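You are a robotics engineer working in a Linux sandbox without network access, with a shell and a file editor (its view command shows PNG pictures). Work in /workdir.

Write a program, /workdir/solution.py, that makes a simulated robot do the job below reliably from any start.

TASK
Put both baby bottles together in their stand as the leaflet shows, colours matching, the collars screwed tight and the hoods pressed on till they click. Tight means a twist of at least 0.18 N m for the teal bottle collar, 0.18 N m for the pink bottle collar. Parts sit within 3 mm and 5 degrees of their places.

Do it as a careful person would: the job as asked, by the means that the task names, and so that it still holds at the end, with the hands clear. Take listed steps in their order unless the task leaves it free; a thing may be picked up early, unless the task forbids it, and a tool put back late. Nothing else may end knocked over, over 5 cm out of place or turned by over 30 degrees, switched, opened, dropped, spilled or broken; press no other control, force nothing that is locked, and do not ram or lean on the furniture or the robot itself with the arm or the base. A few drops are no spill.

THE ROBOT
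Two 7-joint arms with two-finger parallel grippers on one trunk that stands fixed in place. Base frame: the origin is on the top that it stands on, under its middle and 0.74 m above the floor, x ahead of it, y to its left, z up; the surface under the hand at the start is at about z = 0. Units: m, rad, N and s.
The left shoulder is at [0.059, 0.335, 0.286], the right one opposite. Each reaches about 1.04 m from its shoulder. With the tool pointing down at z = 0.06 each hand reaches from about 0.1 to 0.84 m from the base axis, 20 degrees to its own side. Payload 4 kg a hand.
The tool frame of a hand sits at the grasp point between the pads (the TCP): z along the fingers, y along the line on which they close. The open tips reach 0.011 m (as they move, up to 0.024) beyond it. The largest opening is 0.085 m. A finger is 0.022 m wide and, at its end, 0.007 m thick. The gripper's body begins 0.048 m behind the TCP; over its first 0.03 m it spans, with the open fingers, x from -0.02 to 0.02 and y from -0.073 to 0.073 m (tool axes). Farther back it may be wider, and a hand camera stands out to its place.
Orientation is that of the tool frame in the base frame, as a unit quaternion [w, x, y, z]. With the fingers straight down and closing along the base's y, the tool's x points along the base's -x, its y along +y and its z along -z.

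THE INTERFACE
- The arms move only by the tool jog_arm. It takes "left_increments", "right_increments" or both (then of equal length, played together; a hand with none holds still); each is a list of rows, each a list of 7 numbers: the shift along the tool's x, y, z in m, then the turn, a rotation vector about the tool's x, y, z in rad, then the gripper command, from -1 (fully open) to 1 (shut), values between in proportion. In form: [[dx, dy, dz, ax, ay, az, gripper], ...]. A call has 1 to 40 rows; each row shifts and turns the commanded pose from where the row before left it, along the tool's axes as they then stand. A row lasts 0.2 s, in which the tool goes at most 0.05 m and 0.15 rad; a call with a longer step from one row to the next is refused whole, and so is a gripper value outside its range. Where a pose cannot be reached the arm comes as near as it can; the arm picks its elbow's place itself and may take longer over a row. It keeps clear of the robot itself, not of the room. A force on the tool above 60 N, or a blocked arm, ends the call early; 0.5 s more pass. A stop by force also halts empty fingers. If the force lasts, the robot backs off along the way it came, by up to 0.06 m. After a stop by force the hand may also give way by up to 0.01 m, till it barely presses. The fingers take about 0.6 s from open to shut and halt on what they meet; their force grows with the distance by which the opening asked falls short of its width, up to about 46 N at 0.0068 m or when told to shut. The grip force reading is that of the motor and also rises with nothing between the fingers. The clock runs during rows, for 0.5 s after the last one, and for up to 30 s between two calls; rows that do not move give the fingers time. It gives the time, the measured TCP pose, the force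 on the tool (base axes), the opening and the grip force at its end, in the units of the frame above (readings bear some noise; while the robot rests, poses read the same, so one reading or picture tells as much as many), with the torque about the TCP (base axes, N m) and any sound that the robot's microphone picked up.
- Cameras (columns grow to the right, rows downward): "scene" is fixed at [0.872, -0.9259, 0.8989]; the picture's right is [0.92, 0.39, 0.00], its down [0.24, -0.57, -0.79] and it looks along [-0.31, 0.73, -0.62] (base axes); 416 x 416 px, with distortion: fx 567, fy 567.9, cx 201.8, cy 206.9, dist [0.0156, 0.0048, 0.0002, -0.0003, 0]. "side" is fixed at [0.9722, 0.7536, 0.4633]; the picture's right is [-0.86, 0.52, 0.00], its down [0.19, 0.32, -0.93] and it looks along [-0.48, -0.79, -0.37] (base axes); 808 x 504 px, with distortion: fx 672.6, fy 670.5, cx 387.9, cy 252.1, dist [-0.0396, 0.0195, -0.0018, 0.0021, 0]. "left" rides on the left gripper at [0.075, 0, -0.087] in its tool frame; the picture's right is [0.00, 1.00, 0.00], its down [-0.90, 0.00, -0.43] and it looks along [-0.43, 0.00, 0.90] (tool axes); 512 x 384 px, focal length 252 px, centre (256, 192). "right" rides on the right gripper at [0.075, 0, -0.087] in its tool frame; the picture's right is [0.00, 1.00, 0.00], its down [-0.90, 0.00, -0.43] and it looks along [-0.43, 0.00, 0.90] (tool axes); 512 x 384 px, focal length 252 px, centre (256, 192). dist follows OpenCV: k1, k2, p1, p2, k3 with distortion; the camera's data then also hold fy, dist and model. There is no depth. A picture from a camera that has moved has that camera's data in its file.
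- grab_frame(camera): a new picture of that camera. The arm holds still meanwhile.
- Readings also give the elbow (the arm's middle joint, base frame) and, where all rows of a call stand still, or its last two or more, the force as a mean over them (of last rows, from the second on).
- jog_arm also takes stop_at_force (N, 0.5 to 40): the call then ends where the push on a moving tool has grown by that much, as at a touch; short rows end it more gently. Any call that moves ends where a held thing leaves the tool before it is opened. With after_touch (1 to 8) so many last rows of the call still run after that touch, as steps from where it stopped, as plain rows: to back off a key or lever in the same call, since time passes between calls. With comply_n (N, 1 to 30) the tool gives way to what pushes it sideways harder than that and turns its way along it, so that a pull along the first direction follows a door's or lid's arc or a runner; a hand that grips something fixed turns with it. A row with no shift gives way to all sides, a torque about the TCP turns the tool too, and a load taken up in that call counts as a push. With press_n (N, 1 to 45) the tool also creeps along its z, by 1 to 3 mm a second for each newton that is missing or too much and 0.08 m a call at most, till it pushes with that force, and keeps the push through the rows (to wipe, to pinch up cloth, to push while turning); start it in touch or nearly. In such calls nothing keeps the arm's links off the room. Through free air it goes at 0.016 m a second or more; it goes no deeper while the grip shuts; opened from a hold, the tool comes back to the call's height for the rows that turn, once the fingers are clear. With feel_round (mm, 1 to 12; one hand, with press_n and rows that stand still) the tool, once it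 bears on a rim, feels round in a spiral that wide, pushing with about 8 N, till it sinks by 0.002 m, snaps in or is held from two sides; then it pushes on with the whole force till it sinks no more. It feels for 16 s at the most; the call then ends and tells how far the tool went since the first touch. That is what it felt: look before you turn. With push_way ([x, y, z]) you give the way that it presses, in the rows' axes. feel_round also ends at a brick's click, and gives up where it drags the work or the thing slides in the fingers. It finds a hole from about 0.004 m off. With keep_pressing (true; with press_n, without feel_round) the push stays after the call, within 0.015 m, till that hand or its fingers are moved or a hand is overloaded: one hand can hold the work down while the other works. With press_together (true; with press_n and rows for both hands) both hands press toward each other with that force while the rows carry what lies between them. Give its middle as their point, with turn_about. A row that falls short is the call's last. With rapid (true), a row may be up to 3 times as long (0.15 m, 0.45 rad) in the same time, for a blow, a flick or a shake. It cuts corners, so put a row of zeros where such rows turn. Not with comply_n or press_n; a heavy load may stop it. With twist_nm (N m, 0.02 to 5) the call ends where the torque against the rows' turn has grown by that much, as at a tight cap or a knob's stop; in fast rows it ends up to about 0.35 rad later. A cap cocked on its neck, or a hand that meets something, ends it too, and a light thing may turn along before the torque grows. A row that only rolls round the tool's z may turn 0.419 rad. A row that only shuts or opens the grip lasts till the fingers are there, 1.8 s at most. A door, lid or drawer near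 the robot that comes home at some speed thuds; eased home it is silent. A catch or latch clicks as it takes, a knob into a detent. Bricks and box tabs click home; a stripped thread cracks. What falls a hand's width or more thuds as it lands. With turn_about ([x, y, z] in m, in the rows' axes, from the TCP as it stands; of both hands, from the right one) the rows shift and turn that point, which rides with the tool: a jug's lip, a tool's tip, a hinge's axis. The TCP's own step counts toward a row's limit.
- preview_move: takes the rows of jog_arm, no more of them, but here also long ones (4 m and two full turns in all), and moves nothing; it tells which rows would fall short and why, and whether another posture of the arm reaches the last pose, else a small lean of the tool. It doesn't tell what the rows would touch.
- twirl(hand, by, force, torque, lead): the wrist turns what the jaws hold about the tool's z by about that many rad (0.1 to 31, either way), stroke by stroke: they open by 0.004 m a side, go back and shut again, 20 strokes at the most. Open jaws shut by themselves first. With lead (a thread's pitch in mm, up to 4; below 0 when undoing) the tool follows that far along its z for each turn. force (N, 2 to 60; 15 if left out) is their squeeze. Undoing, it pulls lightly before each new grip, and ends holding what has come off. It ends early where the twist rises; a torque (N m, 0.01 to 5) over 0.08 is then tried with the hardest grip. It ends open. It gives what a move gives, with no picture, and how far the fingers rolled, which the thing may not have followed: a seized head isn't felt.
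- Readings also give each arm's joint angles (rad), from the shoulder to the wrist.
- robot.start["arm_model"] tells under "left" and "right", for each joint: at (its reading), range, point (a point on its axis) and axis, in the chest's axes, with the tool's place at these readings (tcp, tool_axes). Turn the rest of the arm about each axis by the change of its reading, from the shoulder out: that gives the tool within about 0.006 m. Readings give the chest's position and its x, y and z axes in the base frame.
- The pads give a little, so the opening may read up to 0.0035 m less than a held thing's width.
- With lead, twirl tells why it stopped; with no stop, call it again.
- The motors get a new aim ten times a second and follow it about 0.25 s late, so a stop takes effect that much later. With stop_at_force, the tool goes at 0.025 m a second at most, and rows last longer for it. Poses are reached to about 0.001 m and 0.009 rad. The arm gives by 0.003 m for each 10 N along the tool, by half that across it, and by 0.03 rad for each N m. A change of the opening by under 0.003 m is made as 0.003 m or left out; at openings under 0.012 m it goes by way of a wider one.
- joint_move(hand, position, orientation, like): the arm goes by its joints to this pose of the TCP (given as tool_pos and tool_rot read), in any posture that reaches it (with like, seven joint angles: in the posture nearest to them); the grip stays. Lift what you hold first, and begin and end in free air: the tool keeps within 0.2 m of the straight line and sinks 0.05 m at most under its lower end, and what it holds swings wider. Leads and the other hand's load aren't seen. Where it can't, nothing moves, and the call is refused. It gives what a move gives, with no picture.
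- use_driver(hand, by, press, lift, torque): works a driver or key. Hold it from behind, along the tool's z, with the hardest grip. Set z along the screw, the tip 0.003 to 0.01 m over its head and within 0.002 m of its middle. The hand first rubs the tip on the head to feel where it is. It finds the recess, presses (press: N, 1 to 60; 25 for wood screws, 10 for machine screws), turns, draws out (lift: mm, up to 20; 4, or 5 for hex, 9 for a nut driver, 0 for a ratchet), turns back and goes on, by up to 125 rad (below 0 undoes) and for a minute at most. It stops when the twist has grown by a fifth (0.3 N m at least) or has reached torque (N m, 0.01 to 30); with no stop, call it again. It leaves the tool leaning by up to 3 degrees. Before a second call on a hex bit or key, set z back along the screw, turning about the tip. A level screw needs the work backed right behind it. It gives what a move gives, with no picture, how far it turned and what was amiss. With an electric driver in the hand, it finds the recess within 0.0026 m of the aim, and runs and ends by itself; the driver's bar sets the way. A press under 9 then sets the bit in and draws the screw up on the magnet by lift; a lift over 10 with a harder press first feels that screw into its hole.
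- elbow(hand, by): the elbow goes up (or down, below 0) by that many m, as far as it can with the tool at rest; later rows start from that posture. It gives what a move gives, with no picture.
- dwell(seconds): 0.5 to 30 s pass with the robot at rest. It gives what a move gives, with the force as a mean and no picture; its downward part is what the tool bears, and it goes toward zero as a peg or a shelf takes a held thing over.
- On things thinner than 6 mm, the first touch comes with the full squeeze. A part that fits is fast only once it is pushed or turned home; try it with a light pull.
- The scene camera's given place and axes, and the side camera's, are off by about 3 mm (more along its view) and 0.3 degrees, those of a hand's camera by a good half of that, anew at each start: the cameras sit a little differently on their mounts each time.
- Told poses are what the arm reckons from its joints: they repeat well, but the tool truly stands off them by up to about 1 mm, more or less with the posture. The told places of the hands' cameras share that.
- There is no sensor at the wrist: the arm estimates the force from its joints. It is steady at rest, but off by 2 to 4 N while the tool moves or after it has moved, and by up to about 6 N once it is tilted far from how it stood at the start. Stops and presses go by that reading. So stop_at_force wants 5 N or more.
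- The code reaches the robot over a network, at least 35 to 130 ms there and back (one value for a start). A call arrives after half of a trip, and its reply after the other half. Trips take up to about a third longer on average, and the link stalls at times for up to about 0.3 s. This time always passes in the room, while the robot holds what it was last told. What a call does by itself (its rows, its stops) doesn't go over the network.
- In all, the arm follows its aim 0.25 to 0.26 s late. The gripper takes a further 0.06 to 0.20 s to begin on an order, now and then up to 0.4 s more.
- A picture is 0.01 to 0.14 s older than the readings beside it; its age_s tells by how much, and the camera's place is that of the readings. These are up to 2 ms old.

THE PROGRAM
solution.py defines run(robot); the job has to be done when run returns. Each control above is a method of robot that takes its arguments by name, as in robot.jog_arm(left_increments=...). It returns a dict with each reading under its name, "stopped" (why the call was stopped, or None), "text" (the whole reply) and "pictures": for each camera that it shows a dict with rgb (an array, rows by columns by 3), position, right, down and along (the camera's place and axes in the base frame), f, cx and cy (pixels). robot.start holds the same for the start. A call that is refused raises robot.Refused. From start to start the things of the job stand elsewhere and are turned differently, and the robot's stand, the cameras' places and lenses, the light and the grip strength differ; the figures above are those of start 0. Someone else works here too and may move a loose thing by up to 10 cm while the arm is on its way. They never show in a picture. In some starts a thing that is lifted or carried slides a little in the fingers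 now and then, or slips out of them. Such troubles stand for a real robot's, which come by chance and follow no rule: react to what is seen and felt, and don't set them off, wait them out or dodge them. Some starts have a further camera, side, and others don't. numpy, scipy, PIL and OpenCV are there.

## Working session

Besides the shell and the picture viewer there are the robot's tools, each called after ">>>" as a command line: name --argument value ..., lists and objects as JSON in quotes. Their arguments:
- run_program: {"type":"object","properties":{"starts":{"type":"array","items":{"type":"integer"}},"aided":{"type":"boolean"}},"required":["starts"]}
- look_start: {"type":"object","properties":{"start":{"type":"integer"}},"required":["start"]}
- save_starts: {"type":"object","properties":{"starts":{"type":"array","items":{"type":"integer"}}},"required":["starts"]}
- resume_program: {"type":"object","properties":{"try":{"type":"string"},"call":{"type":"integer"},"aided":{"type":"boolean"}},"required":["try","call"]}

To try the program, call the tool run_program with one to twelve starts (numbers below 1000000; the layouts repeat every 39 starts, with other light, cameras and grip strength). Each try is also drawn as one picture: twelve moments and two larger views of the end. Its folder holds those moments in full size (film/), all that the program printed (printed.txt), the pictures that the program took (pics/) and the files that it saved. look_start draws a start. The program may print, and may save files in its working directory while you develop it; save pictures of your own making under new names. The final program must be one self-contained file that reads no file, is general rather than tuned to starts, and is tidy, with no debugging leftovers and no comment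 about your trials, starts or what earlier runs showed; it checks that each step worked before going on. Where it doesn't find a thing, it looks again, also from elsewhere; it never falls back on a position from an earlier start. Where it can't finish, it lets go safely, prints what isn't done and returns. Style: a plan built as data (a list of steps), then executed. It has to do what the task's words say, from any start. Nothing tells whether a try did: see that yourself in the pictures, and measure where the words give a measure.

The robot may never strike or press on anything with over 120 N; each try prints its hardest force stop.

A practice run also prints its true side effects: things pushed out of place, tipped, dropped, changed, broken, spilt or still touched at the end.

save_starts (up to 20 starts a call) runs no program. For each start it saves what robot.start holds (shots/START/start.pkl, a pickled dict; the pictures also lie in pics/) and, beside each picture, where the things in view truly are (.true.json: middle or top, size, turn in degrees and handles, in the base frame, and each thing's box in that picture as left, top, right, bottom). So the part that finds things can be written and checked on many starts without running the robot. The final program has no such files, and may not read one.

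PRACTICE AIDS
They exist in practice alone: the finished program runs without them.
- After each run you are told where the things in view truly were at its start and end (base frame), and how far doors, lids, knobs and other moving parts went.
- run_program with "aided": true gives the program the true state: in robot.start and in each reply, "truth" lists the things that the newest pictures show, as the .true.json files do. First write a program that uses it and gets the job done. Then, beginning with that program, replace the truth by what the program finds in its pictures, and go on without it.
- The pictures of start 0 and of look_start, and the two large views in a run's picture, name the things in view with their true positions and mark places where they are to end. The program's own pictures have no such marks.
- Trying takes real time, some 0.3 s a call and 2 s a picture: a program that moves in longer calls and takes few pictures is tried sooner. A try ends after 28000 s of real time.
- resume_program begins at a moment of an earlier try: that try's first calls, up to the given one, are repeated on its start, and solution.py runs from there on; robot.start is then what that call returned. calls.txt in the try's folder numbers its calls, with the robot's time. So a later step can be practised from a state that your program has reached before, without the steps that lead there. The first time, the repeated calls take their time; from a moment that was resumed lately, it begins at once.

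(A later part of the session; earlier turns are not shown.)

>>> run_program --starts '[2054,2055,2058,2059,2061,2062,2063,2064,2065,2066,2028,2046]' --aided false

```text
start 2054: the program ran to its end; ended at 687 s after 445 calls; force stops 0; side effects: none; picture: runs/030_start2054/film.png
truly, at the start (base frame, m): bottle stand middle [0.515, -0.029, 0.015], turned 126.0 degrees; teal baby bottle middle [0.419, -0.196, 0.058], turned 2.0 degrees; bottle vent middle [0.437, -0.333, 0.063], turned 96.0 degrees; bottle nipple middle [0.53, -0.361, 0.03], turned -147.0 degrees; pink baby bottle middle [0.427, 0.188, 0.058], turned -145.0 degrees; bottle vent middle [0.435, 0.28, 0.063], turned 90.0 degrees; bottle nipple middle [0.609, 0.342, 0.027], turned 178.0 degrees; teal bottle collar middle [0.516, -0.261, 0.02], turned 112.0 degrees; teal bottle hood middle [0.636, -0.307, 0.034], turned -4.0 degrees; pink bottle collar middle [0.512, 0.317, 0.02], turned -82.0 degrees; pink bottle hood middle [0.529, 0.136, 0.034], turned -175.0 degrees; right bottle parts board middle [0.52, 0.23, 0.041], turned 90.0 degrees; left bottle parts board middle [0.517, -0.275, 0.041], turned 96.0 degrees; baby bottle leaflet middle [0.203, -0.032, 0.133], turned 80.0 degrees; small laundry bin middle [0.345, 0.485, 0.038], turned 90.0 degrees; orange t-shirt middle [0.333, 0.492, 0.033], its own corners (two of the hem, then the upper outer ends) [[0.388, 0.523, 0.006], [0.377, 0.457, 0.006], [0.352, 0.408, 0.008], [0.305, 0.516, 0.005]], the middle of its top edge [0.333, 0.43, 0.031], 21% lying open
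truly, at the end (base frame, m): bottle stand middle [0.518, -0.028, 0.015], turned 125.0 degrees; teal baby bottle middle [0.55, -0.072, 0.056], turned 167.0 degrees; bottle vent middle [0.55, -0.071, 0.079], turned -72.0 degrees; bottle nipple middle [0.55, -0.072, 0.128], turned 55.0 degrees; pink baby bottle middle [0.486, 0.018, 0.056], turned -46.0 degrees; bottle vent middle [0.486, 0.017, 0.079], turned -128.0 degrees; bottle nipple middle [0.487, 0.017, 0.128], turned -122.0 degrees; teal bottle collar middle [0.55, -0.072, 0.104], turned 107.0 degrees; teal bottle hood middle [0.55, -0.072, 0.133], turned 41.0 degrees; pink bottle collar middle [0.486, 0.018, 0.104], turned -149.0 degrees; pink bottle hood middle [0.486, 0.018, 0.133], turned 173.0 degrees; orange t-shirt middle [0.333, 0.492, 0.033], its own corners (two of the hem, then the upper outer ends) [[0.388, 0.523, 0.006], [0.377, 0.457, 0.006], [0.352, 0.408, 0.008], [0.305, 0.516, 0.005]], the middle of its top edge [0.333, 0.43, 0.031], 21% lying open; small laundry bin middle [0.345, 0.485, 0.038], turned 90.0 degrees; left bottle parts board middle [0.517, -0.275, 0.041], turned 96.0 degrees; right bottle parts board middle [0.52, 0.23, 0.041], turned 90.0 degrees
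setback: the pink bottle slipped out of the fingers
setback: the teal collar slipped out of the fingers
done: both bottles are put together

start 2055: the program ran to its end; ended at 779 s after 401 calls; force stops 0; side effects: none; picture: runs/030_start2055/film.png
truly, at the start (base frame, m): bottle stand middle [0.432, 0.07, 0.015], turned -112.0 degrees; teal baby bottle middle [0.613, -0.159, 0.058], turned -115.0 degrees; bottle vent middle [0.43, -0.278, 0.063], turned 91.0 degrees; bottle nipple middle [0.484, -0.197, 0.03], turned 171.0 degrees; pink baby bottle middle [0.58, 0.417, 0.058], turned 50.0 degrees; bottle vent middle [0.435, 0.38, 0.063], turned 90.0 degrees; bottle nipple middle [0.497, 0.419, 0.03], turned 18.0 degrees; teal bottle collar middle [0.398, -0.186, 0.02], turned 37.0 degrees; teal bottle hood middle [0.599, -0.256, 0.034], turned 91.0 degrees; pink bottle collar middle [0.659, 0.286, 0.017], turned 0.0 degrees; pink bottle hood middle [0.533, 0.249, 0.034], turned 130.0 degrees; right bottle parts board middle [0.52, 0.33, 0.041], turned 90.0 degrees; left bottle parts board middle [0.514, -0.227, 0.041], turned 91.0 degrees; baby bottle leaflet middle [0.224, 0.026, 0.133], turned 88.0 degrees; small laundry bin middle [0.345, 0.585, 0.038], turned 90.0 degrees; orange t-shirt middle [0.333, 0.592, 0.033], its own corners (two of the hem, then the upper outer ends) [[0.388, 0.623, 0.006], [0.377, 0.557, 0.006], [0.352, 0.508, 0.008], [0.305, 0.616, 0.005]], the middle of its top edge [0.333, 0.53, 0.031], 21% lying open
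truly, at the end (base frame, m): bottle stand middle [0.435, 0.068, 0.015], turned -113.0 degrees; teal baby bottle middle [0.457, 0.119, 0.056], turned 69.0 degrees; bottle vent middle [0.457, 0.12, 0.079], turned -67.0 degrees; bottle nipple middle [0.457, 0.119, 0.128], turned 30.0 degrees; pink baby bottle middle [0.414, 0.018, 0.056], turned 145.0 degrees; bottle vent middle [0.414, 0.019, 0.079], turned -174.0 degrees; bottle nipple middle [0.414, 0.018, 0.128], turned 130.0 degrees; teal bottle collar middle [0.457, 0.119, 0.104], turned -27.0 degrees; teal bottle hood middle [0.457, 0.119, 0.133], turned 119.0 degrees; pink bottle collar middle [0.414, 0.018, 0.104], turned -90.0 degrees; pink bottle hood middle [0.414, 0.018, 0.133], turned -63.0 degrees; orange t-shirt middle [0.333, 0.592, 0.033], its own corners (two of the hem, then the upper outer ends) [[0.388, 0.623, 0.006], [0.377, 0.557, 0.006], [0.352, 0.508, 0.008], [0.305, 0.616, 0.005]], the middle of its top edge [0.333, 0.53, 0.031], 21% lying open; small laundry bin middle [0.345, 0.585, 0.038], turned 90.0 degrees; right bottle parts board middle [0.52, 0.33, 0.041], turned 90.0 degrees; left bottle parts board middle [0.514, -0.227, 0.041], turned 91.0 degrees
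setback: the teal nipple isn't where it was
done: both bottles are put together

start 2058: the program ran to its end; ended at 682 s after 407 calls; force stops 0; side effects: none; picture: runs/030_start2058/film.png
truly, at the start (base frame, m): bottle stand middle [0.562, 0.047, 0.015], turned 2.0 degrees; teal baby bottle middle [0.622, -0.11, 0.058], turned -42.0 degrees; bottle vent middle [0.461, -0.217, 0.063], turned 99.0 degrees; bottle nipple middle [0.411, -0.093, 0.03], turned 62.0 degrees; pink baby bottle middle [0.408, 0.285, 0.058], turned 74.0 degrees; bottle vent middle [0.442, 0.39, 0.063], turned 88.0 degrees; bottle nipple middle [0.652, 0.23, 0.027], turned 102.0 degrees; teal bottle collar middle [0.494, -0.139, 0.02], turned -96.0 degrees; teal bottle hood middle [0.626, -0.257, 0.031], turned -111.0 degrees; pink bottle collar middle [0.517, 0.428, 0.02], turned -111.0 degrees; pink bottle hood middle [0.616, 0.315, 0.034], turned -133.0 degrees; left bottle parts board middle [0.537, -0.154, 0.041], turned 99.0 degrees; right bottle parts board middle [0.525, 0.337, 0.041], turned 88.0 degrees; baby bottle leaflet middle [0.229, 0.009, 0.133], turned 89.0 degrees
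truly, at the end (base frame, m): bottle stand middle [0.565, 0.045, 0.015], turned 1.0 degrees; teal baby bottle middle [0.51, 0.043, 0.056], turned 137.0 degrees; bottle vent middle [0.511, 0.043, 0.079], turned -95.0 degrees; bottle nipple middle [0.51, 0.043, 0.128], turned -139.0 degrees; pink baby bottle middle [0.62, 0.047, 0.056], turned -155.0 degrees; bottle vent middle [0.621, 0.047, 0.079], turned -155.0 degrees; bottle nipple middle [0.621, 0.047, 0.128], turned -75.0 degrees; teal bottle collar middle [0.51, 0.043, 0.104], turned -144.0 degrees; teal bottle hood middle [0.51, 0.043, 0.133], turned -78.0 degrees; pink bottle collar middle [0.62, 0.047, 0.104], turned 175.0 degrees; pink bottle hood middle [0.62, 0.047, 0.133], turned -162.0 degrees; orange t-shirt middle [0.333, 0.592, 0.033], its own corners (two of the hem, then the upper outer ends) [[0.388, 0.623, 0.006], [0.377, 0.557, 0.006], [0.352, 0.508, 0.008], [0.305, 0.616, 0.005]], the middle of its top edge [0.333, 0.53, 0.031], 21% lying open; small laundry bin middle [0.345, 0.585, 0.038], turned 90.0 degrees; right bottle parts board middle [0.525, 0.337, 0.041], turned 88.0 degrees; left bottle parts board middle [0.537, -0.154, 0.041], turned 99.0 degrees
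setback: the teal collar isn't where it was
done: both bottles are put together

start 2059: the program ran to its end; ended at 662 s after 380 calls; force stops 0; side effects: none; picture: runs/030_start2059/film.png
truly, at the start (base frame, m): bottle stand middle [0.49, 0.059, 0.015], turned -103.0 degrees; teal baby bottle middle [0.26, -0.049, 0.058], turned 161.0 degrees; bottle vent middle [0.223, -0.11, 0.063], turned 45.0 degrees; bottle nipple middle [0.477, -0.133, 0.027], turned 57.0 degrees; pink baby bottle middle [0.599, 0.175, 0.058], turned -136.0 degrees; bottle vent middle [0.641, 0.304, 0.063], turned 51.0 degrees; bottle nipple middle [0.65, 0.118, 0.03], turned -13.0 degrees; teal bottle collar middle [0.266, -0.202, 0.02], turned 151.0 degrees; teal bottle hood middle [0.404, -0.247, 0.032], turned 26.0 degrees; pink bottle collar middle [0.706, 0.066, 0.018], turned 134.0 degrees; pink bottle hood middle [0.806, 0.173, 0.034], turned -180.0 degrees; baby bottle leaflet middle [0.313, 0.301, 0.133], turned 47.0 degrees; left bottle parts board middle [0.318, -0.134, 0.041], turned 45.0 degrees; right bottle parts board middle [0.675, 0.212, 0.041], turned 51.0 degrees
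truly, at the end (base frame, m): bottle stand middle [0.493, 0.056, 0.015], turned -104.0 degrees; teal baby bottle middle [0.506, 0.109, 0.056], turned -61.0 degrees; bottle vent middle [0.506, 0.11, 0.079], turned -161.0 degrees; bottle nipple middle [0.506, 0.109, 0.128], turned -156.0 degrees; pink baby bottle middle [0.48, 0.002, 0.056], turned 5.0 degrees; bottle vent middle [0.48, 0.002, 0.079], turned 177.0 degrees; bottle nipple middle [0.481, 0.003, 0.128], turned 138.0 degrees; teal bottle collar middle [0.506, 0.109, 0.104], turned 98.0 degrees; teal bottle hood middle [0.506, 0.109, 0.133], turned 61.0 degrees; pink bottle collar middle [0.48, 0.002, 0.104], turned 122.0 degrees; pink bottle hood middle [0.48, 0.002, 0.133], turned 140.0 degrees; baby bottle leaflet middle [0.313, 0.301, 0.133], turned 47.0 degrees; orange t-shirt middle [0.724, 0.537, 0.033], its own corners (two of the hem, then the upper outer ends) [[0.785, 0.52, 0.006], [0.731, 0.481, 0.006], [0.678, 0.464, 0.008], [0.722, 0.573, 0.005]], the middle of its top edge [0.681, 0.493, 0.031], 21% lying open; small laundry bin middle [0.728, 0.524, 0.038], turned 45.0 degrees
done: both bottles are put together

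start 2061: the program ran to its end; ended at 742 s after 406 calls; force stops 0; side effects: none; picture: runs/030_start2061/film.png
truly, at the start (base frame, m): bottle stand middle [0.467, -0.01, 0.015], turned -6.0 degrees; teal baby bottle middle [0.527, -0.315, 0.058], turned -131.0 degrees; bottle vent middle [0.451, -0.316, 0.063], turned 82.0 degrees; bottle nipple middle [0.644, -0.277, 0.03], turned -121.0 degrees; pink baby bottle middle [0.396, 0.153, 0.058], turned 110.0 degrees; bottle vent middle [0.447, 0.271, 0.063], turned 84.0 degrees; bottle nipple middle [0.617, 0.16, 0.03], turned 126.0 degrees; teal bottle collar middle [0.617, -0.198, 0.02], turned -91.0 degrees; teal bottle hood middle [0.622, -0.38, 0.034], turned 37.0 degrees; pink bottle collar middle [0.532, 0.167, 0.02], turned 84.0 degrees; pink bottle hood middle [0.57, 0.27, 0.034], turned 142.0 degrees; right bottle parts board middle [0.527, 0.212, 0.041], turned 84.0 degrees; baby bottle leaflet middle [0.218, 0.021, 0.133], turned 96.0 degrees; left bottle parts board middle [0.542, -0.277, 0.041], turned 82.0 degrees
truly, at the end (base frame, m): bottle stand middle [0.47, -0.01, 0.015], turned -5.0 degrees; teal baby bottle middle [0.414, -0.005, 0.056], turned 72.0 degrees; bottle vent middle [0.414, -0.005, 0.079], turned -60.0 degrees; bottle nipple middle [0.414, -0.005, 0.128], turned 85.0 degrees; pink baby bottle middle [0.524, -0.014, 0.056], turned -106.0 degrees; bottle vent middle [0.525, -0.014, 0.079], turned -159.0 degrees; bottle nipple middle [0.525, -0.015, 0.128], turned -90.0 degrees; teal bottle collar middle [0.414, -0.005, 0.104], turned -94.0 degrees; teal bottle hood middle [0.414, -0.005, 0.133], turned 88.0 degrees; pink bottle collar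 middle [0.524, -0.014, 0.104], turned 38.0 degrees; pink bottle hood middle [0.524, -0.014, 0.133], turned 110.0 degrees; orange t-shirt middle [0.333, 0.492, 0.033], its own corners (two of the hem, then the upper outer ends) [[0.388, 0.523, 0.006], [0.377, 0.457, 0.006], [0.352, 0.408, 0.008], [0.305, 0.516, 0.005]], the middle of its top edge [0.333, 0.43, 0.031], 21% lying open; small laundry bin middle [0.345, 0.485, 0.038], turned 90.0 degrees; left bottle parts board middle [0.542, -0.277, 0.041], turned 82.0 degrees; right bottle parts board middle [0.527, 0.212, 0.041], turned 84.0 degrees
setback: the pink nipple isn't where it was
done: both bottles are put together

start 2062: the program ran to its end; ended at 669 s after 399 calls; force stops 0; side effects: none; picture: runs/030_start2062/film.png
truly, at the start (base frame, m): bottle stand middle [0.506, -0.018, 0.015], turned -157.0 degrees; teal baby bottle middle [0.532, -0.18, 0.058], turned -55.0 degrees; bottle vent middle [0.434, -0.336, 0.063], turned 101.0 degrees; bottle nipple middle [0.612, -0.209, 0.03], turned 120.0 degrees; pink baby bottle middle [0.338, 0.186, 0.026], turned -91.0 degrees; bottle vent middle [0.43, 0.276, 0.063], turned 92.0 degrees; bottle nipple middle [0.634, 0.314, 0.03], turned 24.0 degrees; teal bottle collar middle [0.518, -0.27, 0.02], turned 12.0 degrees; teal bottle hood middle [0.639, -0.279, 0.034], turned -160.0 degrees; pink bottle collar middle [0.527, 0.136, 0.02], turned -112.0 degrees; pink bottle hood middle [0.661, 0.243, 0.031], turned 86.0 degrees; left bottle parts board middle [0.508, -0.271, 0.041], turned 101.0 degrees; baby bottle leaflet middle [0.204, 0.008, 0.133], turned 96.0 degrees; right bottle parts board middle [0.517, 0.229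, 0.041], turned 92.0 degrees; orange t-shirt middle [0.333, 0.492, 0.033], its own corners (two of the hem, then the upper outer ends) [[0.388, 0.523, 0.006], [0.377, 0.457, 0.006], [0.352, 0.408, 0.008], [0.305, 0.516, 0.005]], the middle of its top edge [0.333, 0.43, 0.031], 21% lying open; small laundry bin middle [0.345, 0.485, 0.038], turned 90.0 degrees
truly, at the end (base frame, m): bottle stand middle [0.508, -0.018, 0.015], turned -159.0 degrees; teal baby bottle middle [0.561, 0.002, 0.056], turned 103.0 degrees; bottle vent middle [0.561, 0.002, 0.079], turned -70.0 degrees; bottle nipple middle [0.561, 0.002, 0.128], turned -19.0 degrees; pink baby bottle middle [0.457, -0.038, 0.056], turned -99.0 degrees; bottle vent middle [0.458, -0.038, 0.079], turned -145.0 degrees; bottle nipple middle [0.457, -0.038, 0.128], turned 163.0 degrees; teal bottle collar middle [0.561, 0.002, 0.104], turned 0.0 degrees; teal bottle hood middle [0.561, 0.002, 0.133], turned -139.0 degrees; pink bottle collar middle [0.457, -0.038, 0.104], turned -178.0 degrees; pink bottle hood middle [0.457, -0.038, 0.133], turned 74.0 degrees; orange t-shirt middle [0.333, 0.492, 0.033], its own corners (two of the hem, then the upper outer ends) [[0.388, 0.523, 0.006], [0.377, 0.457, 0.006], [0.352, 0.408, 0.008], [0.305, 0.516, 0.005]], the middle of its top edge [0.333, 0.43, 0.031], 21% lying open; small laundry bin middle [0.345, 0.485, 0.038], turned 90.0 degrees; left bottle parts board middle [0.508, -0.271, 0.041], turned 101.0 degrees; right bottle parts board middle [0.517, 0.229, 0.041], turned 92.0 degrees
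setback: the left arm has no way to stand back
done: both bottles are put together

start 2063: the program ran to its end; ended at 621 s after 376 calls; force stops 0; side effects: none; picture: runs/030_start2063/film.png
truly, at the start (base frame, m): bottle stand middle [0.506, -0.059, 0.015], turned 9.0 degrees; teal baby bottle middle [0.421, -0.189, 0.058], turned 49.0 degrees; bottle vent middle [0.435, -0.32, 0.063], turned 90.0 degrees; bottle nipple middle [0.527, -0.258, 0.03], turned 102.0 degrees; pink baby bottle middle [0.445, 0.121, 0.058], turned 54.0 degrees; bottle vent middle [0.434, 0.259, 0.063], turned 92.0 degrees; bottle nipple middle [0.63, 0.127, 0.03], turned -165.0 degrees; teal bottle collar middle [0.611, -0.291, 0.02], turned -81.0 degrees; teal bottle hood middle [0.659, -0.171, 0.03], turned 102.0 degrees; pink bottle collar middle [0.54, 0.153, 0.02], turned 126.0 degrees; pink bottle hood middle [0.604, 0.275, 0.034], turned 168.0 degrees; left bottle parts board middle [0.52, -0.27, 0.041], turned 90.0 degrees; right bottle parts board middle [0.52, 0.211, 0.041], turned 92.0 degrees; baby bottle leaflet middle [0.217, -0.04, 0.133], turned 86.0 degrees; small laundry bin middle [0.345, 0.485, 0.038], turned 90.0 degrees; orange t-shirt middle [0.333, 0.492, 0.033], its own corners (two of the hem, then the upper outer ends) [[0.388, 0.523, 0.006], [0.377, 0.457, 0.006], [0.352, 0.408, 0.008], [0.305, 0.516, 0.005]], the middle of its top edge [0.333, 0.43, 0.031], 21% lying open
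truly, at the end (base frame, m): bottle stand middle [0.51, -0.058, 0.015], turned 8.0 degrees; teal baby bottle middle [0.456, -0.066, 0.056], turned -159.0 degrees; bottle vent middle [0.457, -0.066, 0.079], turned -74.0 degrees; bottle nipple middle [0.457, -0.066, 0.128], turned -94.0 degrees; pink baby bottle middle [0.565, -0.05, 0.056], turned -164.0 degrees; bottle vent middle [0.566, -0.049, 0.079], turned -127.0 degrees; bottle nipple middle [0.566, -0.049, 0.128], turned -28.0 degrees; teal bottle collar middle [0.456, -0.066, 0.104], turned -101.0 degrees; teal bottle hood middle [0.456, -0.066, 0.133], turned 165.0 degrees; pink bottle collar middle [0.565, -0.05, 0.104], turned 80.0 degrees; pink bottle hood middle [0.565, -0.05, 0.133], turned 123.0 degrees; orange t-shirt middle [0.333, 0.492, 0.033], its own corners (two of the hem, then the upper outer ends) [[0.388, 0.523, 0.006], [0.377, 0.457, 0.006], [0.352, 0.408, 0.008], [0.305, 0.516, 0.005]], the middle of its top edge [0.333, 0.43, 0.031], 21% lying open; small laundry bin middle [0.345, 0.485, 0.038], turned 90.0 degrees; left bottle parts board middle [0.52, -0.27, 0.041], turned 90.0 degrees; right bottle parts board middle [0.52, 0.211, 0.041], turned 92.0 degrees
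done: both bottles are put together

start 2064: the program did not end by itself; ended at 12 s after 15 calls; force stops 0; side effects: none; picture: runs/030_start2064/film.png
truly, at the start (base frame, m): bottle stand middle [0.538, -0.037, 0.015], turned 114.0 degrees; teal baby bottle middle [0.508, -0.224, 0.058], turned -83.0 degrees; bottle vent middle [0.435, -0.32, 0.063], turned 90.0 degrees; bottle nipple middle [0.402, -0.262, 0.03], turned -166.0 degrees; pink baby bottle middle [0.416, 0.127, 0.058], turned 139.0 degrees; bottle vent middle [0.43, 0.253, 0.063], turned 98.0 degrees; bottle nipple middle [0.524, 0.313, 0.03], turned 22.0 degrees; teal bottle collar middle [0.603, -0.224, 0.02], turned -88.0 degrees; teal bottle hood middle [0.652, -0.355, 0.031], turned 89.0 degrees; pink bottle collar middle [0.516, 0.23, 0.02], turned -167.0 degrees; pink bottle hood middle [0.639, 0.241, 0.034], turned -164.0 degrees; left bottle parts board middle [0.52, -0.27, 0.041], turned 90.0 degrees; baby bottle leaflet middle [0.209, -0.026, 0.133], turned 87.0 degrees; right bottle parts board middle [0.521, 0.215, 0.041], turned 98.0 degrees
truly, at the end (base frame, m): bottle stand middle [0.538, -0.037, 0.015], turned 114.0 degrees; teal baby bottle middle [0.508, -0.224, 0.058], turned -83.0 degrees; bottle vent middle [0.435, -0.32, 0.063], turned 90.0 degrees; bottle nipple middle [0.402, -0.262, 0.03], turned -166.0 degrees; pink baby bottle middle [0.416, 0.127, 0.058], turned 139.0 degrees; bottle vent middle [0.43, 0.253, 0.063], turned 98.0 degrees; bottle nipple middle [0.524, 0.313, 0.03], turned 22.0 degrees; teal bottle collar middle [0.603, -0.224, 0.02], turned -88.0 degrees; teal bottle hood middle [0.652, -0.355, 0.031], turned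 89.0 degrees; pink bottle collar middle [0.516, 0.23, 0.02], turned -167.0 degrees; pink bottle hood middle [0.639, 0.241, 0.034], turned -164.0 degrees; right bottle parts board middle [0.521, 0.215, 0.041], turned 98.0 degrees; left bottle parts board middle [0.52, -0.27, 0.041], turned 90.0 degrees; baby bottle leaflet middle [0.209, -0.026, 0.133], turned 87.0 degrees; orange t-shirt middle [0.333, 0.492, 0.033], its own corners (two of the hem, then the upper outer ends) [[0.388, 0.523, 0.006], [0.377, 0.457, 0.006], [0.352, 0.408, 0.008], [0.305, 0.516, 0.005]], the middle of its top edge [0.333, 0.43, 0.031], 21% lying open; small laundry bin middle [0.345, 0.485, 0.038], turned 90.0 degrees

start 2065: the program ran to its end; ended at 836 s after 403 calls; force stops 0; side effects: none; picture: runs/030_start2065/film.png
truly, at the start (base frame, m): bottle stand middle [0.531, -0.114, 0.015], turned -83.0 degrees; teal baby bottle middle [0.395, -0.315, 0.058], turned 156.0 degrees; bottle vent middle [0.435, -0.42, 0.063], turned 90.0 degrees; bottle nipple middle [0.655, -0.476, 0.026], turned 21.0 degrees; pink baby bottle middle [0.492, 0.079, 0.058], turned 178.0 degrees; bottle vent middle [0.452, 0.176, 0.063], turned 89.0 degrees; bottle nipple middle [0.55, 0.237, 0.027], turned -141.0 degrees; teal bottle collar middle [0.53, -0.325, 0.02], turned 90.0 degrees; teal bottle hood middle [0.615, -0.317, 0.034], turned 138.0 degrees; pink bottle collar middle [0.623, 0.151, 0.02], turned 89.0 degrees; pink bottle hood middle [0.664, 0.228, 0.03], turned -101.0 degrees; right bottle parts board middle [0.536, 0.124, 0.041], turned 89.0 degrees; baby bottle leaflet middle [0.224, -0.054, 0.133], turned 93.0 degrees; small laundry bin middle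 [0.345, 0.385, 0.038], turned 90.0 degrees; orange t-shirt middle [0.333, 0.392, 0.033], its own corners (two of the hem, then the upper outer ends) [[0.388, 0.423, 0.006], [0.377, 0.357, 0.006], [0.352, 0.308, 0.008], [0.305, 0.416, 0.005]], the middle of its top edge [0.333, 0.33, 0.031], 21% lying open; left bottle parts board middle [0.52, -0.37, 0.041], turned 90.0 degrees
truly, at the end (base frame, m): bottle stand middle [0.536, -0.11, 0.015], turned -91.0 degrees; teal baby bottle middle [0.537, -0.055, 0.056], turned -14.0 degrees; bottle vent middle [0.536, -0.054, 0.079], turned -73.0 degrees; bottle nipple middle [0.537, -0.054, 0.128], turned -124.0 degrees; pink baby bottle middle [0.535, -0.165, 0.056], turned -148.0 degrees; bottle vent middle [0.536, -0.164, 0.079], turned 121.0 degrees; bottle nipple middle [0.536, -0.164, 0.128], turned 165.0 degrees; teal bottle collar middle [0.537, -0.055, 0.104], turned -150.0 degrees; teal bottle hood middle [0.537, -0.055, 0.133], turned 164.0 degrees; pink bottle collar middle [0.535, -0.165, 0.104], turned -118.0 degrees; pink bottle hood middle [0.535, -0.165, 0.133], turned -149.0 degrees; orange t-shirt middle [0.333, 0.392, 0.033], its own corners (two of the hem, then the upper outer ends) [[0.388, 0.423, 0.006], [0.377, 0.357, 0.006], [0.352, 0.308, 0.008], [0.305, 0.416, 0.005]], the middle of its top edge [0.333, 0.33, 0.031], 21% lying open; small laundry bin middle [0.345, 0.385, 0.038], turned 90.0 degrees; left bottle parts board middle [0.52, -0.37, 0.041], turned 90.0 degrees
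done: both bottles are put together

start 2066: the program ran to its end; ended at 683 s after 372 calls; force stops 0; side effects: none; picture: runs/030_start2066/film.png
truly, at the start (base frame, m): bottle stand middle [0.499, -0.101, 0.015], turned -51.0 degrees; teal baby bottle middle [0.411, -0.274, 0.058], turned 118.0 degrees; bottle vent middle [0.426, -0.414, 0.063], turned 92.0 degrees; bottle nipple middle [0.542, -0.393, 0.03], turned 100.0 degrees; pink baby bottle middle [0.442, 0.055, 0.058], turned -70.0 degrees; bottle vent middle [0.435, 0.18, 0.063], turned 90.0 degrees; bottle nipple middle [0.506, 0.152, 0.03], turned -9.0 degrees; teal bottle collar middle [0.588, -0.262, 0.02], turned -153.0 degrees; teal bottle hood middle [0.654, -0.465, 0.03], turned -166.0 degrees; pink bottle collar middle [0.547, 0.074, 0.02], turned -77.0 degrees; pink bottle hood middle [0.582, 0.223, 0.034], turned 38.0 degrees; right bottle parts board middle [0.52, 0.13, 0.041], turned 90.0 degrees; left bottle parts board middle [0.509, -0.362, 0.041], turned 92.0 degrees; baby bottle leaflet middle [0.218, -0.018, 0.133], turned 91.0 degrees; small laundry bin middle [0.345, 0.385, 0.038], turned 90.0 degrees; orange t-shirt middle [0.333, 0.392, 0.033], its own corners (two of the hem, then the upper outer ends) [[0.388, 0.423, 0.006], [0.377, 0.357, 0.006], [0.352, 0.308, 0.008], [0.305, 0.416, 0.005]], the middle of its top edge [0.333, 0.33, 0.031], 21% lying open
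truly, at the end (base frame, m): bottle stand middle [0.502, -0.098, 0.015], turned -52.0 degrees; teal baby bottle middle [0.469, -0.054, 0.056], turned -75.0 degrees; bottle vent middle [0.47, -0.054, 0.079], turned -72.0 degrees; bottle nipple middle [0.47, -0.054, 0.128], turned -69.0 degrees; pink baby bottle middle [0.535, -0.14, 0.056], turned 67.0 degrees; bottle vent middle [0.536, -0.141, 0.079], turned -137.0 degrees; bottle nipple middle [0.536, -0.14, 0.128], turned 116.0 degrees; teal bottle collar middle [0.469, -0.054, 0.104], turned -42.0 degrees; teal bottle hood middle [0.469, -0.054, 0.133], turned -132.0 degrees; pink bottle collar middle [0.535, -0.14, 0.104], turned -127.0 degrees; pink bottle hood middle [0.535, -0.14, 0.133], turned 8.0 degrees; orange t-shirt middle [0.333, 0.392, 0.033], its own corners (two of the hem, then the upper outer ends) [[0.388, 0.423, 0.006], [0.377, 0.357, 0.006], [0.352, 0.308, 0.008], [0.305, 0.416, 0.005]], the middle of its top edge [0.333, 0.33, 0.031], 21% lying open; small laundry bin middle [0.345, 0.385, 0.038], turned 90.0 degrees; left bottle parts board middle [0.509, -0.362, 0.041], turned 92.0 degrees
done: both bottles are put together

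start 2028: the program ran to its end; ended at 730 s after 386 calls; force stops 0; side effects: none; picture: runs/030_start2028/film.png
truly, at the start (base frame, m): bottle stand middle [0.457, 0.046, 0.015], turned 135.0 degrees; teal baby bottle middle [0.359, -0.176, 0.058], turned -18.0 degrees; bottle vent middle [0.371, -0.316, 0.063], turned 85.0 degrees; bottle nipple middle [0.445, -0.157, 0.026], turned 178.0 degrees; pink baby bottle middle [0.45, 0.368, 0.058], turned -179.0 degrees; bottle vent middle [0.355, 0.345, 0.063], turned 90.0 degrees; bottle nipple middle [0.45, 0.292, 0.03], turned 95.0 degrees; teal bottle collar middle [0.529, -0.183, 0.02], turned 151.0 degrees; teal bottle hood middle [0.58, -0.281, 0.034], turned -124.0 degrees; pink bottle collar middle [0.529, 0.31, 0.02], turned 170.0 degrees; pink bottle hood middle [0.578, 0.215, 0.031], turned -131.0 degrees; right bottle parts board middle [0.439, 0.295, 0.041], turned 90.0 degrees; left bottle parts board middle [0.46, -0.273, 0.041], turned 85.0 degrees; baby bottle leaflet middle [0.185, -0.025, 0.133], turned 89.0 degrees; small laundry bin middle [0.295, 0.535, 0.038], turned 90.0 degrees; orange t-shirt middle [0.283, 0.542, 0.033], its own corners (two of the hem, then the upper outer ends) [[0.338, 0.573, 0.006], [0.327, 0.507, 0.006], [0.302, 0.458, 0.008], [0.255, 0.566, 0.005]], the middle of its top edge [0.283, 0.48, 0.031], 21% lying open
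truly, at the end (base frame, m): bottle stand middle [0.46, 0.044, 0.015], turned 133.0 degrees; teal baby bottle middle [0.498, 0.005, 0.056], turned -79.0 degrees; bottle vent middle [0.498, 0.005, 0.079], turned 63.0 degrees; bottle nipple middle [0.498, 0.005, 0.128], turned 70.0 degrees; pink baby bottle middle [0.423, 0.084, 0.056], turned -49.0 degrees; bottle vent middle [0.422, 0.084, 0.079], turned -154.0 degrees; bottle nipple middle [0.422, 0.085, 0.128], turned -141.0 degrees; teal bottle collar middle [0.498, 0.005, 0.104], turned -87.0 degrees; teal bottle hood middle [0.498, 0.005, 0.133], turned -77.0 degrees; pink bottle collar middle [0.423, 0.084, 0.104], turned 115.0 degrees; pink bottle hood middle [0.423, 0.084, 0.133], turned -150.0 degrees; orange t-shirt middle [0.283, 0.542, 0.033], its own corners (two of the hem, then the upper outer ends) [[0.338, 0.573, 0.006], [0.327, 0.507, 0.006], [0.302, 0.458, 0.008], [0.255, 0.566, 0.005]], the middle of its top edge [0.283, 0.48, 0.031], 21% lying open; small laundry bin middle [0.295, 0.535, 0.038], turned 90.0 degrees; right bottle parts board middle [0.439, 0.295, 0.041], turned 90.0 degrees; left bottle parts board middle [0.46, -0.273, 0.041], turned 85.0 degrees
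done: both bottles are put together

start 2046: the program ran to its end; ended at 657 s after 382 calls; force stops 0; side effects: none; picture: runs/030_start2046/film.png
truly, at the start (base frame, m): bottle stand middle [0.49, -0.116, 0.015], turned 56.0 degrees; teal baby bottle middle [0.648, -0.299, 0.058], turned 60.0 degrees; bottle vent middle [0.436, -0.407, 0.063], turned 89.0 degrees; bottle nipple middle [0.552, -0.456, 0.03], turned 87.0 degrees; pink baby bottle middle [0.412, 0.077, 0.058], turned -169.0 degrees; bottle vent middle [0.435, 0.18, 0.063], turned 90.0 degrees; bottle nipple middle [0.495, 0.242, 0.027], turned -75.0 degrees; teal bottle collar middle [0.557, -0.278, 0.02], turned -146.0 degrees; teal bottle hood middle [0.474, -0.298, 0.034], turned 5.0 degrees; pink bottle collar middle [0.529, 0.055, 0.02], turned 175.0 degrees; pink bottle hood middle [0.647, 0.163, 0.034], turned 153.0 degrees; baby bottle leaflet middle [0.233, -0.039, 0.133], turned 99.0 degrees; left bottle parts board middle [0.522, -0.359, 0.041], turned 89.0 degrees; right bottle parts board middle [0.52, 0.13, 0.041], turned 90.0 degrees; orange t-shirt middle [0.333, 0.392, 0.033], its own corners (two of the hem, then the upper outer ends) [[0.388, 0.423, 0.006], [0.377, 0.357, 0.006], [0.352, 0.308, 0.008], [0.305, 0.416, 0.005]], the middle of its top edge [0.333, 0.33, 0.031], 21% lying open; small laundry bin middle [0.345, 0.385, 0.038], turned 90.0 degrees
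truly, at the end (base frame, m): bottle stand middle [0.493, -0.113, 0.015], turned 55.0 degrees; teal baby bottle middle [0.462, -0.158, 0.056], turned -115.0 degrees; bottle vent middle [0.462, -0.159, 0.079], turned -71.0 degrees; bottle nipple middle [0.462, -0.158, 0.128], turned -70.0 degrees; pink baby bottle middle [0.525, -0.067, 0.056], turned -27.0 degrees; bottle vent middle [0.525, -0.067, 0.079], turned -147.0 degrees; bottle nipple middle [0.524, -0.067, 0.128], turned -33.0 degrees; teal bottle collar middle [0.462, -0.158, 0.104], turned -179.0 degrees; teal bottle hood middle [0.462, -0.158, 0.133], turned 3.0 degrees; pink bottle collar middle [0.525, -0.067, 0.104], turned 140.0 degrees; pink bottle hood middle [0.525, -0.067, 0.133], turned 122.0 degrees; orange t-shirt middle [0.333, 0.392, 0.033], its own corners (two of the hem, then the upper outer ends) [[0.388, 0.423, 0.006], [0.377, 0.357, 0.006], [0.352, 0.308, 0.008], [0.305, 0.416, 0.005]], the middle of its top edge [0.333, 0.33, 0.031], 21% lying open; small laundry bin middle [0.345, 0.385, 0.038], turned 90.0 degrees; left bottle parts board middle [0.522, -0.359, 0.041], turned 89.0 degrees
done: both bottles are put together
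```

```bash
cd /workdir && ls -la runs/030_start2064 runs/030_start2064/pics | head -70 && cat runs/030_start2064/printed.txt && cat runs/030_start2064/calls.txt | cut -c1-220
```

```text
runs/030_start2064:
total 1100
drwxr-xr-x   4 agent agent    4096 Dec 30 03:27 .
drwxr-xr-x 124 agent agent    4096 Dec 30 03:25 ..
-rw-r--r--   1 agent agent     279 Jan  1  1970 calls.txt
drwxr-xr-x   2 agent agent    4096 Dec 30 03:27 film
-rw-r--r--   1 agent agent 1002113 Jan  1  1970 film.png
drwxr-xr-x   2 agent agent    4096 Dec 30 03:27 pics
-rw-r--r--   1 agent agent       0 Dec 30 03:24 printed.txt
-rw-r--r--   1 agent agent  102390 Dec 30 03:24 solution.py

runs/030_start2064/pics:
total 4144
drwxr-xr-x 2 agent agent   4096 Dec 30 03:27 .
drwxr-xr-x 4 agent agent   4096 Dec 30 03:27 ..
-rw-r--r-- 1 agent agent    194 Jan  1  1970 000_left.json
-rw-r--r-- 1 agent agent 286697 Jan  1  1970 000_left.png
-rw-r--r-- 1 agent agent    193 Jan  1  1970 000_right.json
-rw-r--r-- 1 agent agent 259334 Jan  1  1970 000_right.png
-rw-r--r-- 1 agent agent    275 Jan  1  1970 000_scene.json
-rw-r--r-- 1 agent agent 256520 Jan  1  1970 000_scene.png
-rw-r--r-- 1 agent agent    276 Jan  1  1970 000_side.json
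-rw-r--r-- 1 agent agent 581254 Jan  1  1970 000_side.png
-rw-r--r-- 1 agent agent    192 Jan  1  1970 002_left.json
-rw-r--r-- 1 agent agent 291281 Jan  1  1970 002_left.png
-rw-r--r-- 1 agent agent    194 Jan  1  1970 003_right.json
-rw-r--r-- 1 agent agent 262034 Jan  1  1970 003_right.png
-rw-r--r-- 1 agent agent    194 Jan  1  1970 005_left.json
-rw-r--r-- 1 agent agent 283446 Jan  1  1970 005_left.png
-rw-r--r-- 1 agent agent    195 Jan  1  1970 006_right.json
-rw-r--r-- 1 agent agent 261365 Jan  1  1970 006_right.png
-rw-r--r-- 1 agent agent    202 Jan  1  1970 009_left.json
-rw-r--r-- 1 agent agent 284675 Jan  1  1970 009_left.png
-rw-r--r-- 1 agent agent    203 Jan  1  1970 010_right.json
-rw-r--r-- 1 agent agent 264999 Jan  1  1970 010_right.png
-rw-r--r-- 1 agent agent    198 Jan  1  1970 012_left.json
-rw-r--r-- 1 agent agent 289121 Jan  1  1970 012_left.png
-rw-r--r-- 1 agent agent    203 Jan  1  1970 013_right.json
-rw-r--r-- 1 agent agent 270781 Jan  1  1970 013_right.png
-rw-r--r-- 1 agent agent    200 Jan  1  1970 016_left.json
-rw-r--r-- 1 agent agent 293174 Jan  1  1970 016_left.png
-rw-r--r-- 1 agent agent    203 Jan  1  1970 017_right.json
-rw-r--r-- 1 agent agent 269610 Jan  1  1970 017_right.png
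1 1.4 s jog_arm
2 1.4 s grab_frame
3 1.5 s grab_frame
4 3.3 s jog_arm
5 3.3 s grab_frame
6 3.4 s grab_frame
7 6.6 s jog_arm
8 6.7 s grab_frame
9 6.7 s grab_frame
10 9.7 s jog_arm
11 9.8 s grab_frame
12 9.8 s grab_frame
13 11.6 s jog_arm
14 11.7 s grab_frame
15 11.7 s grab_frame
```

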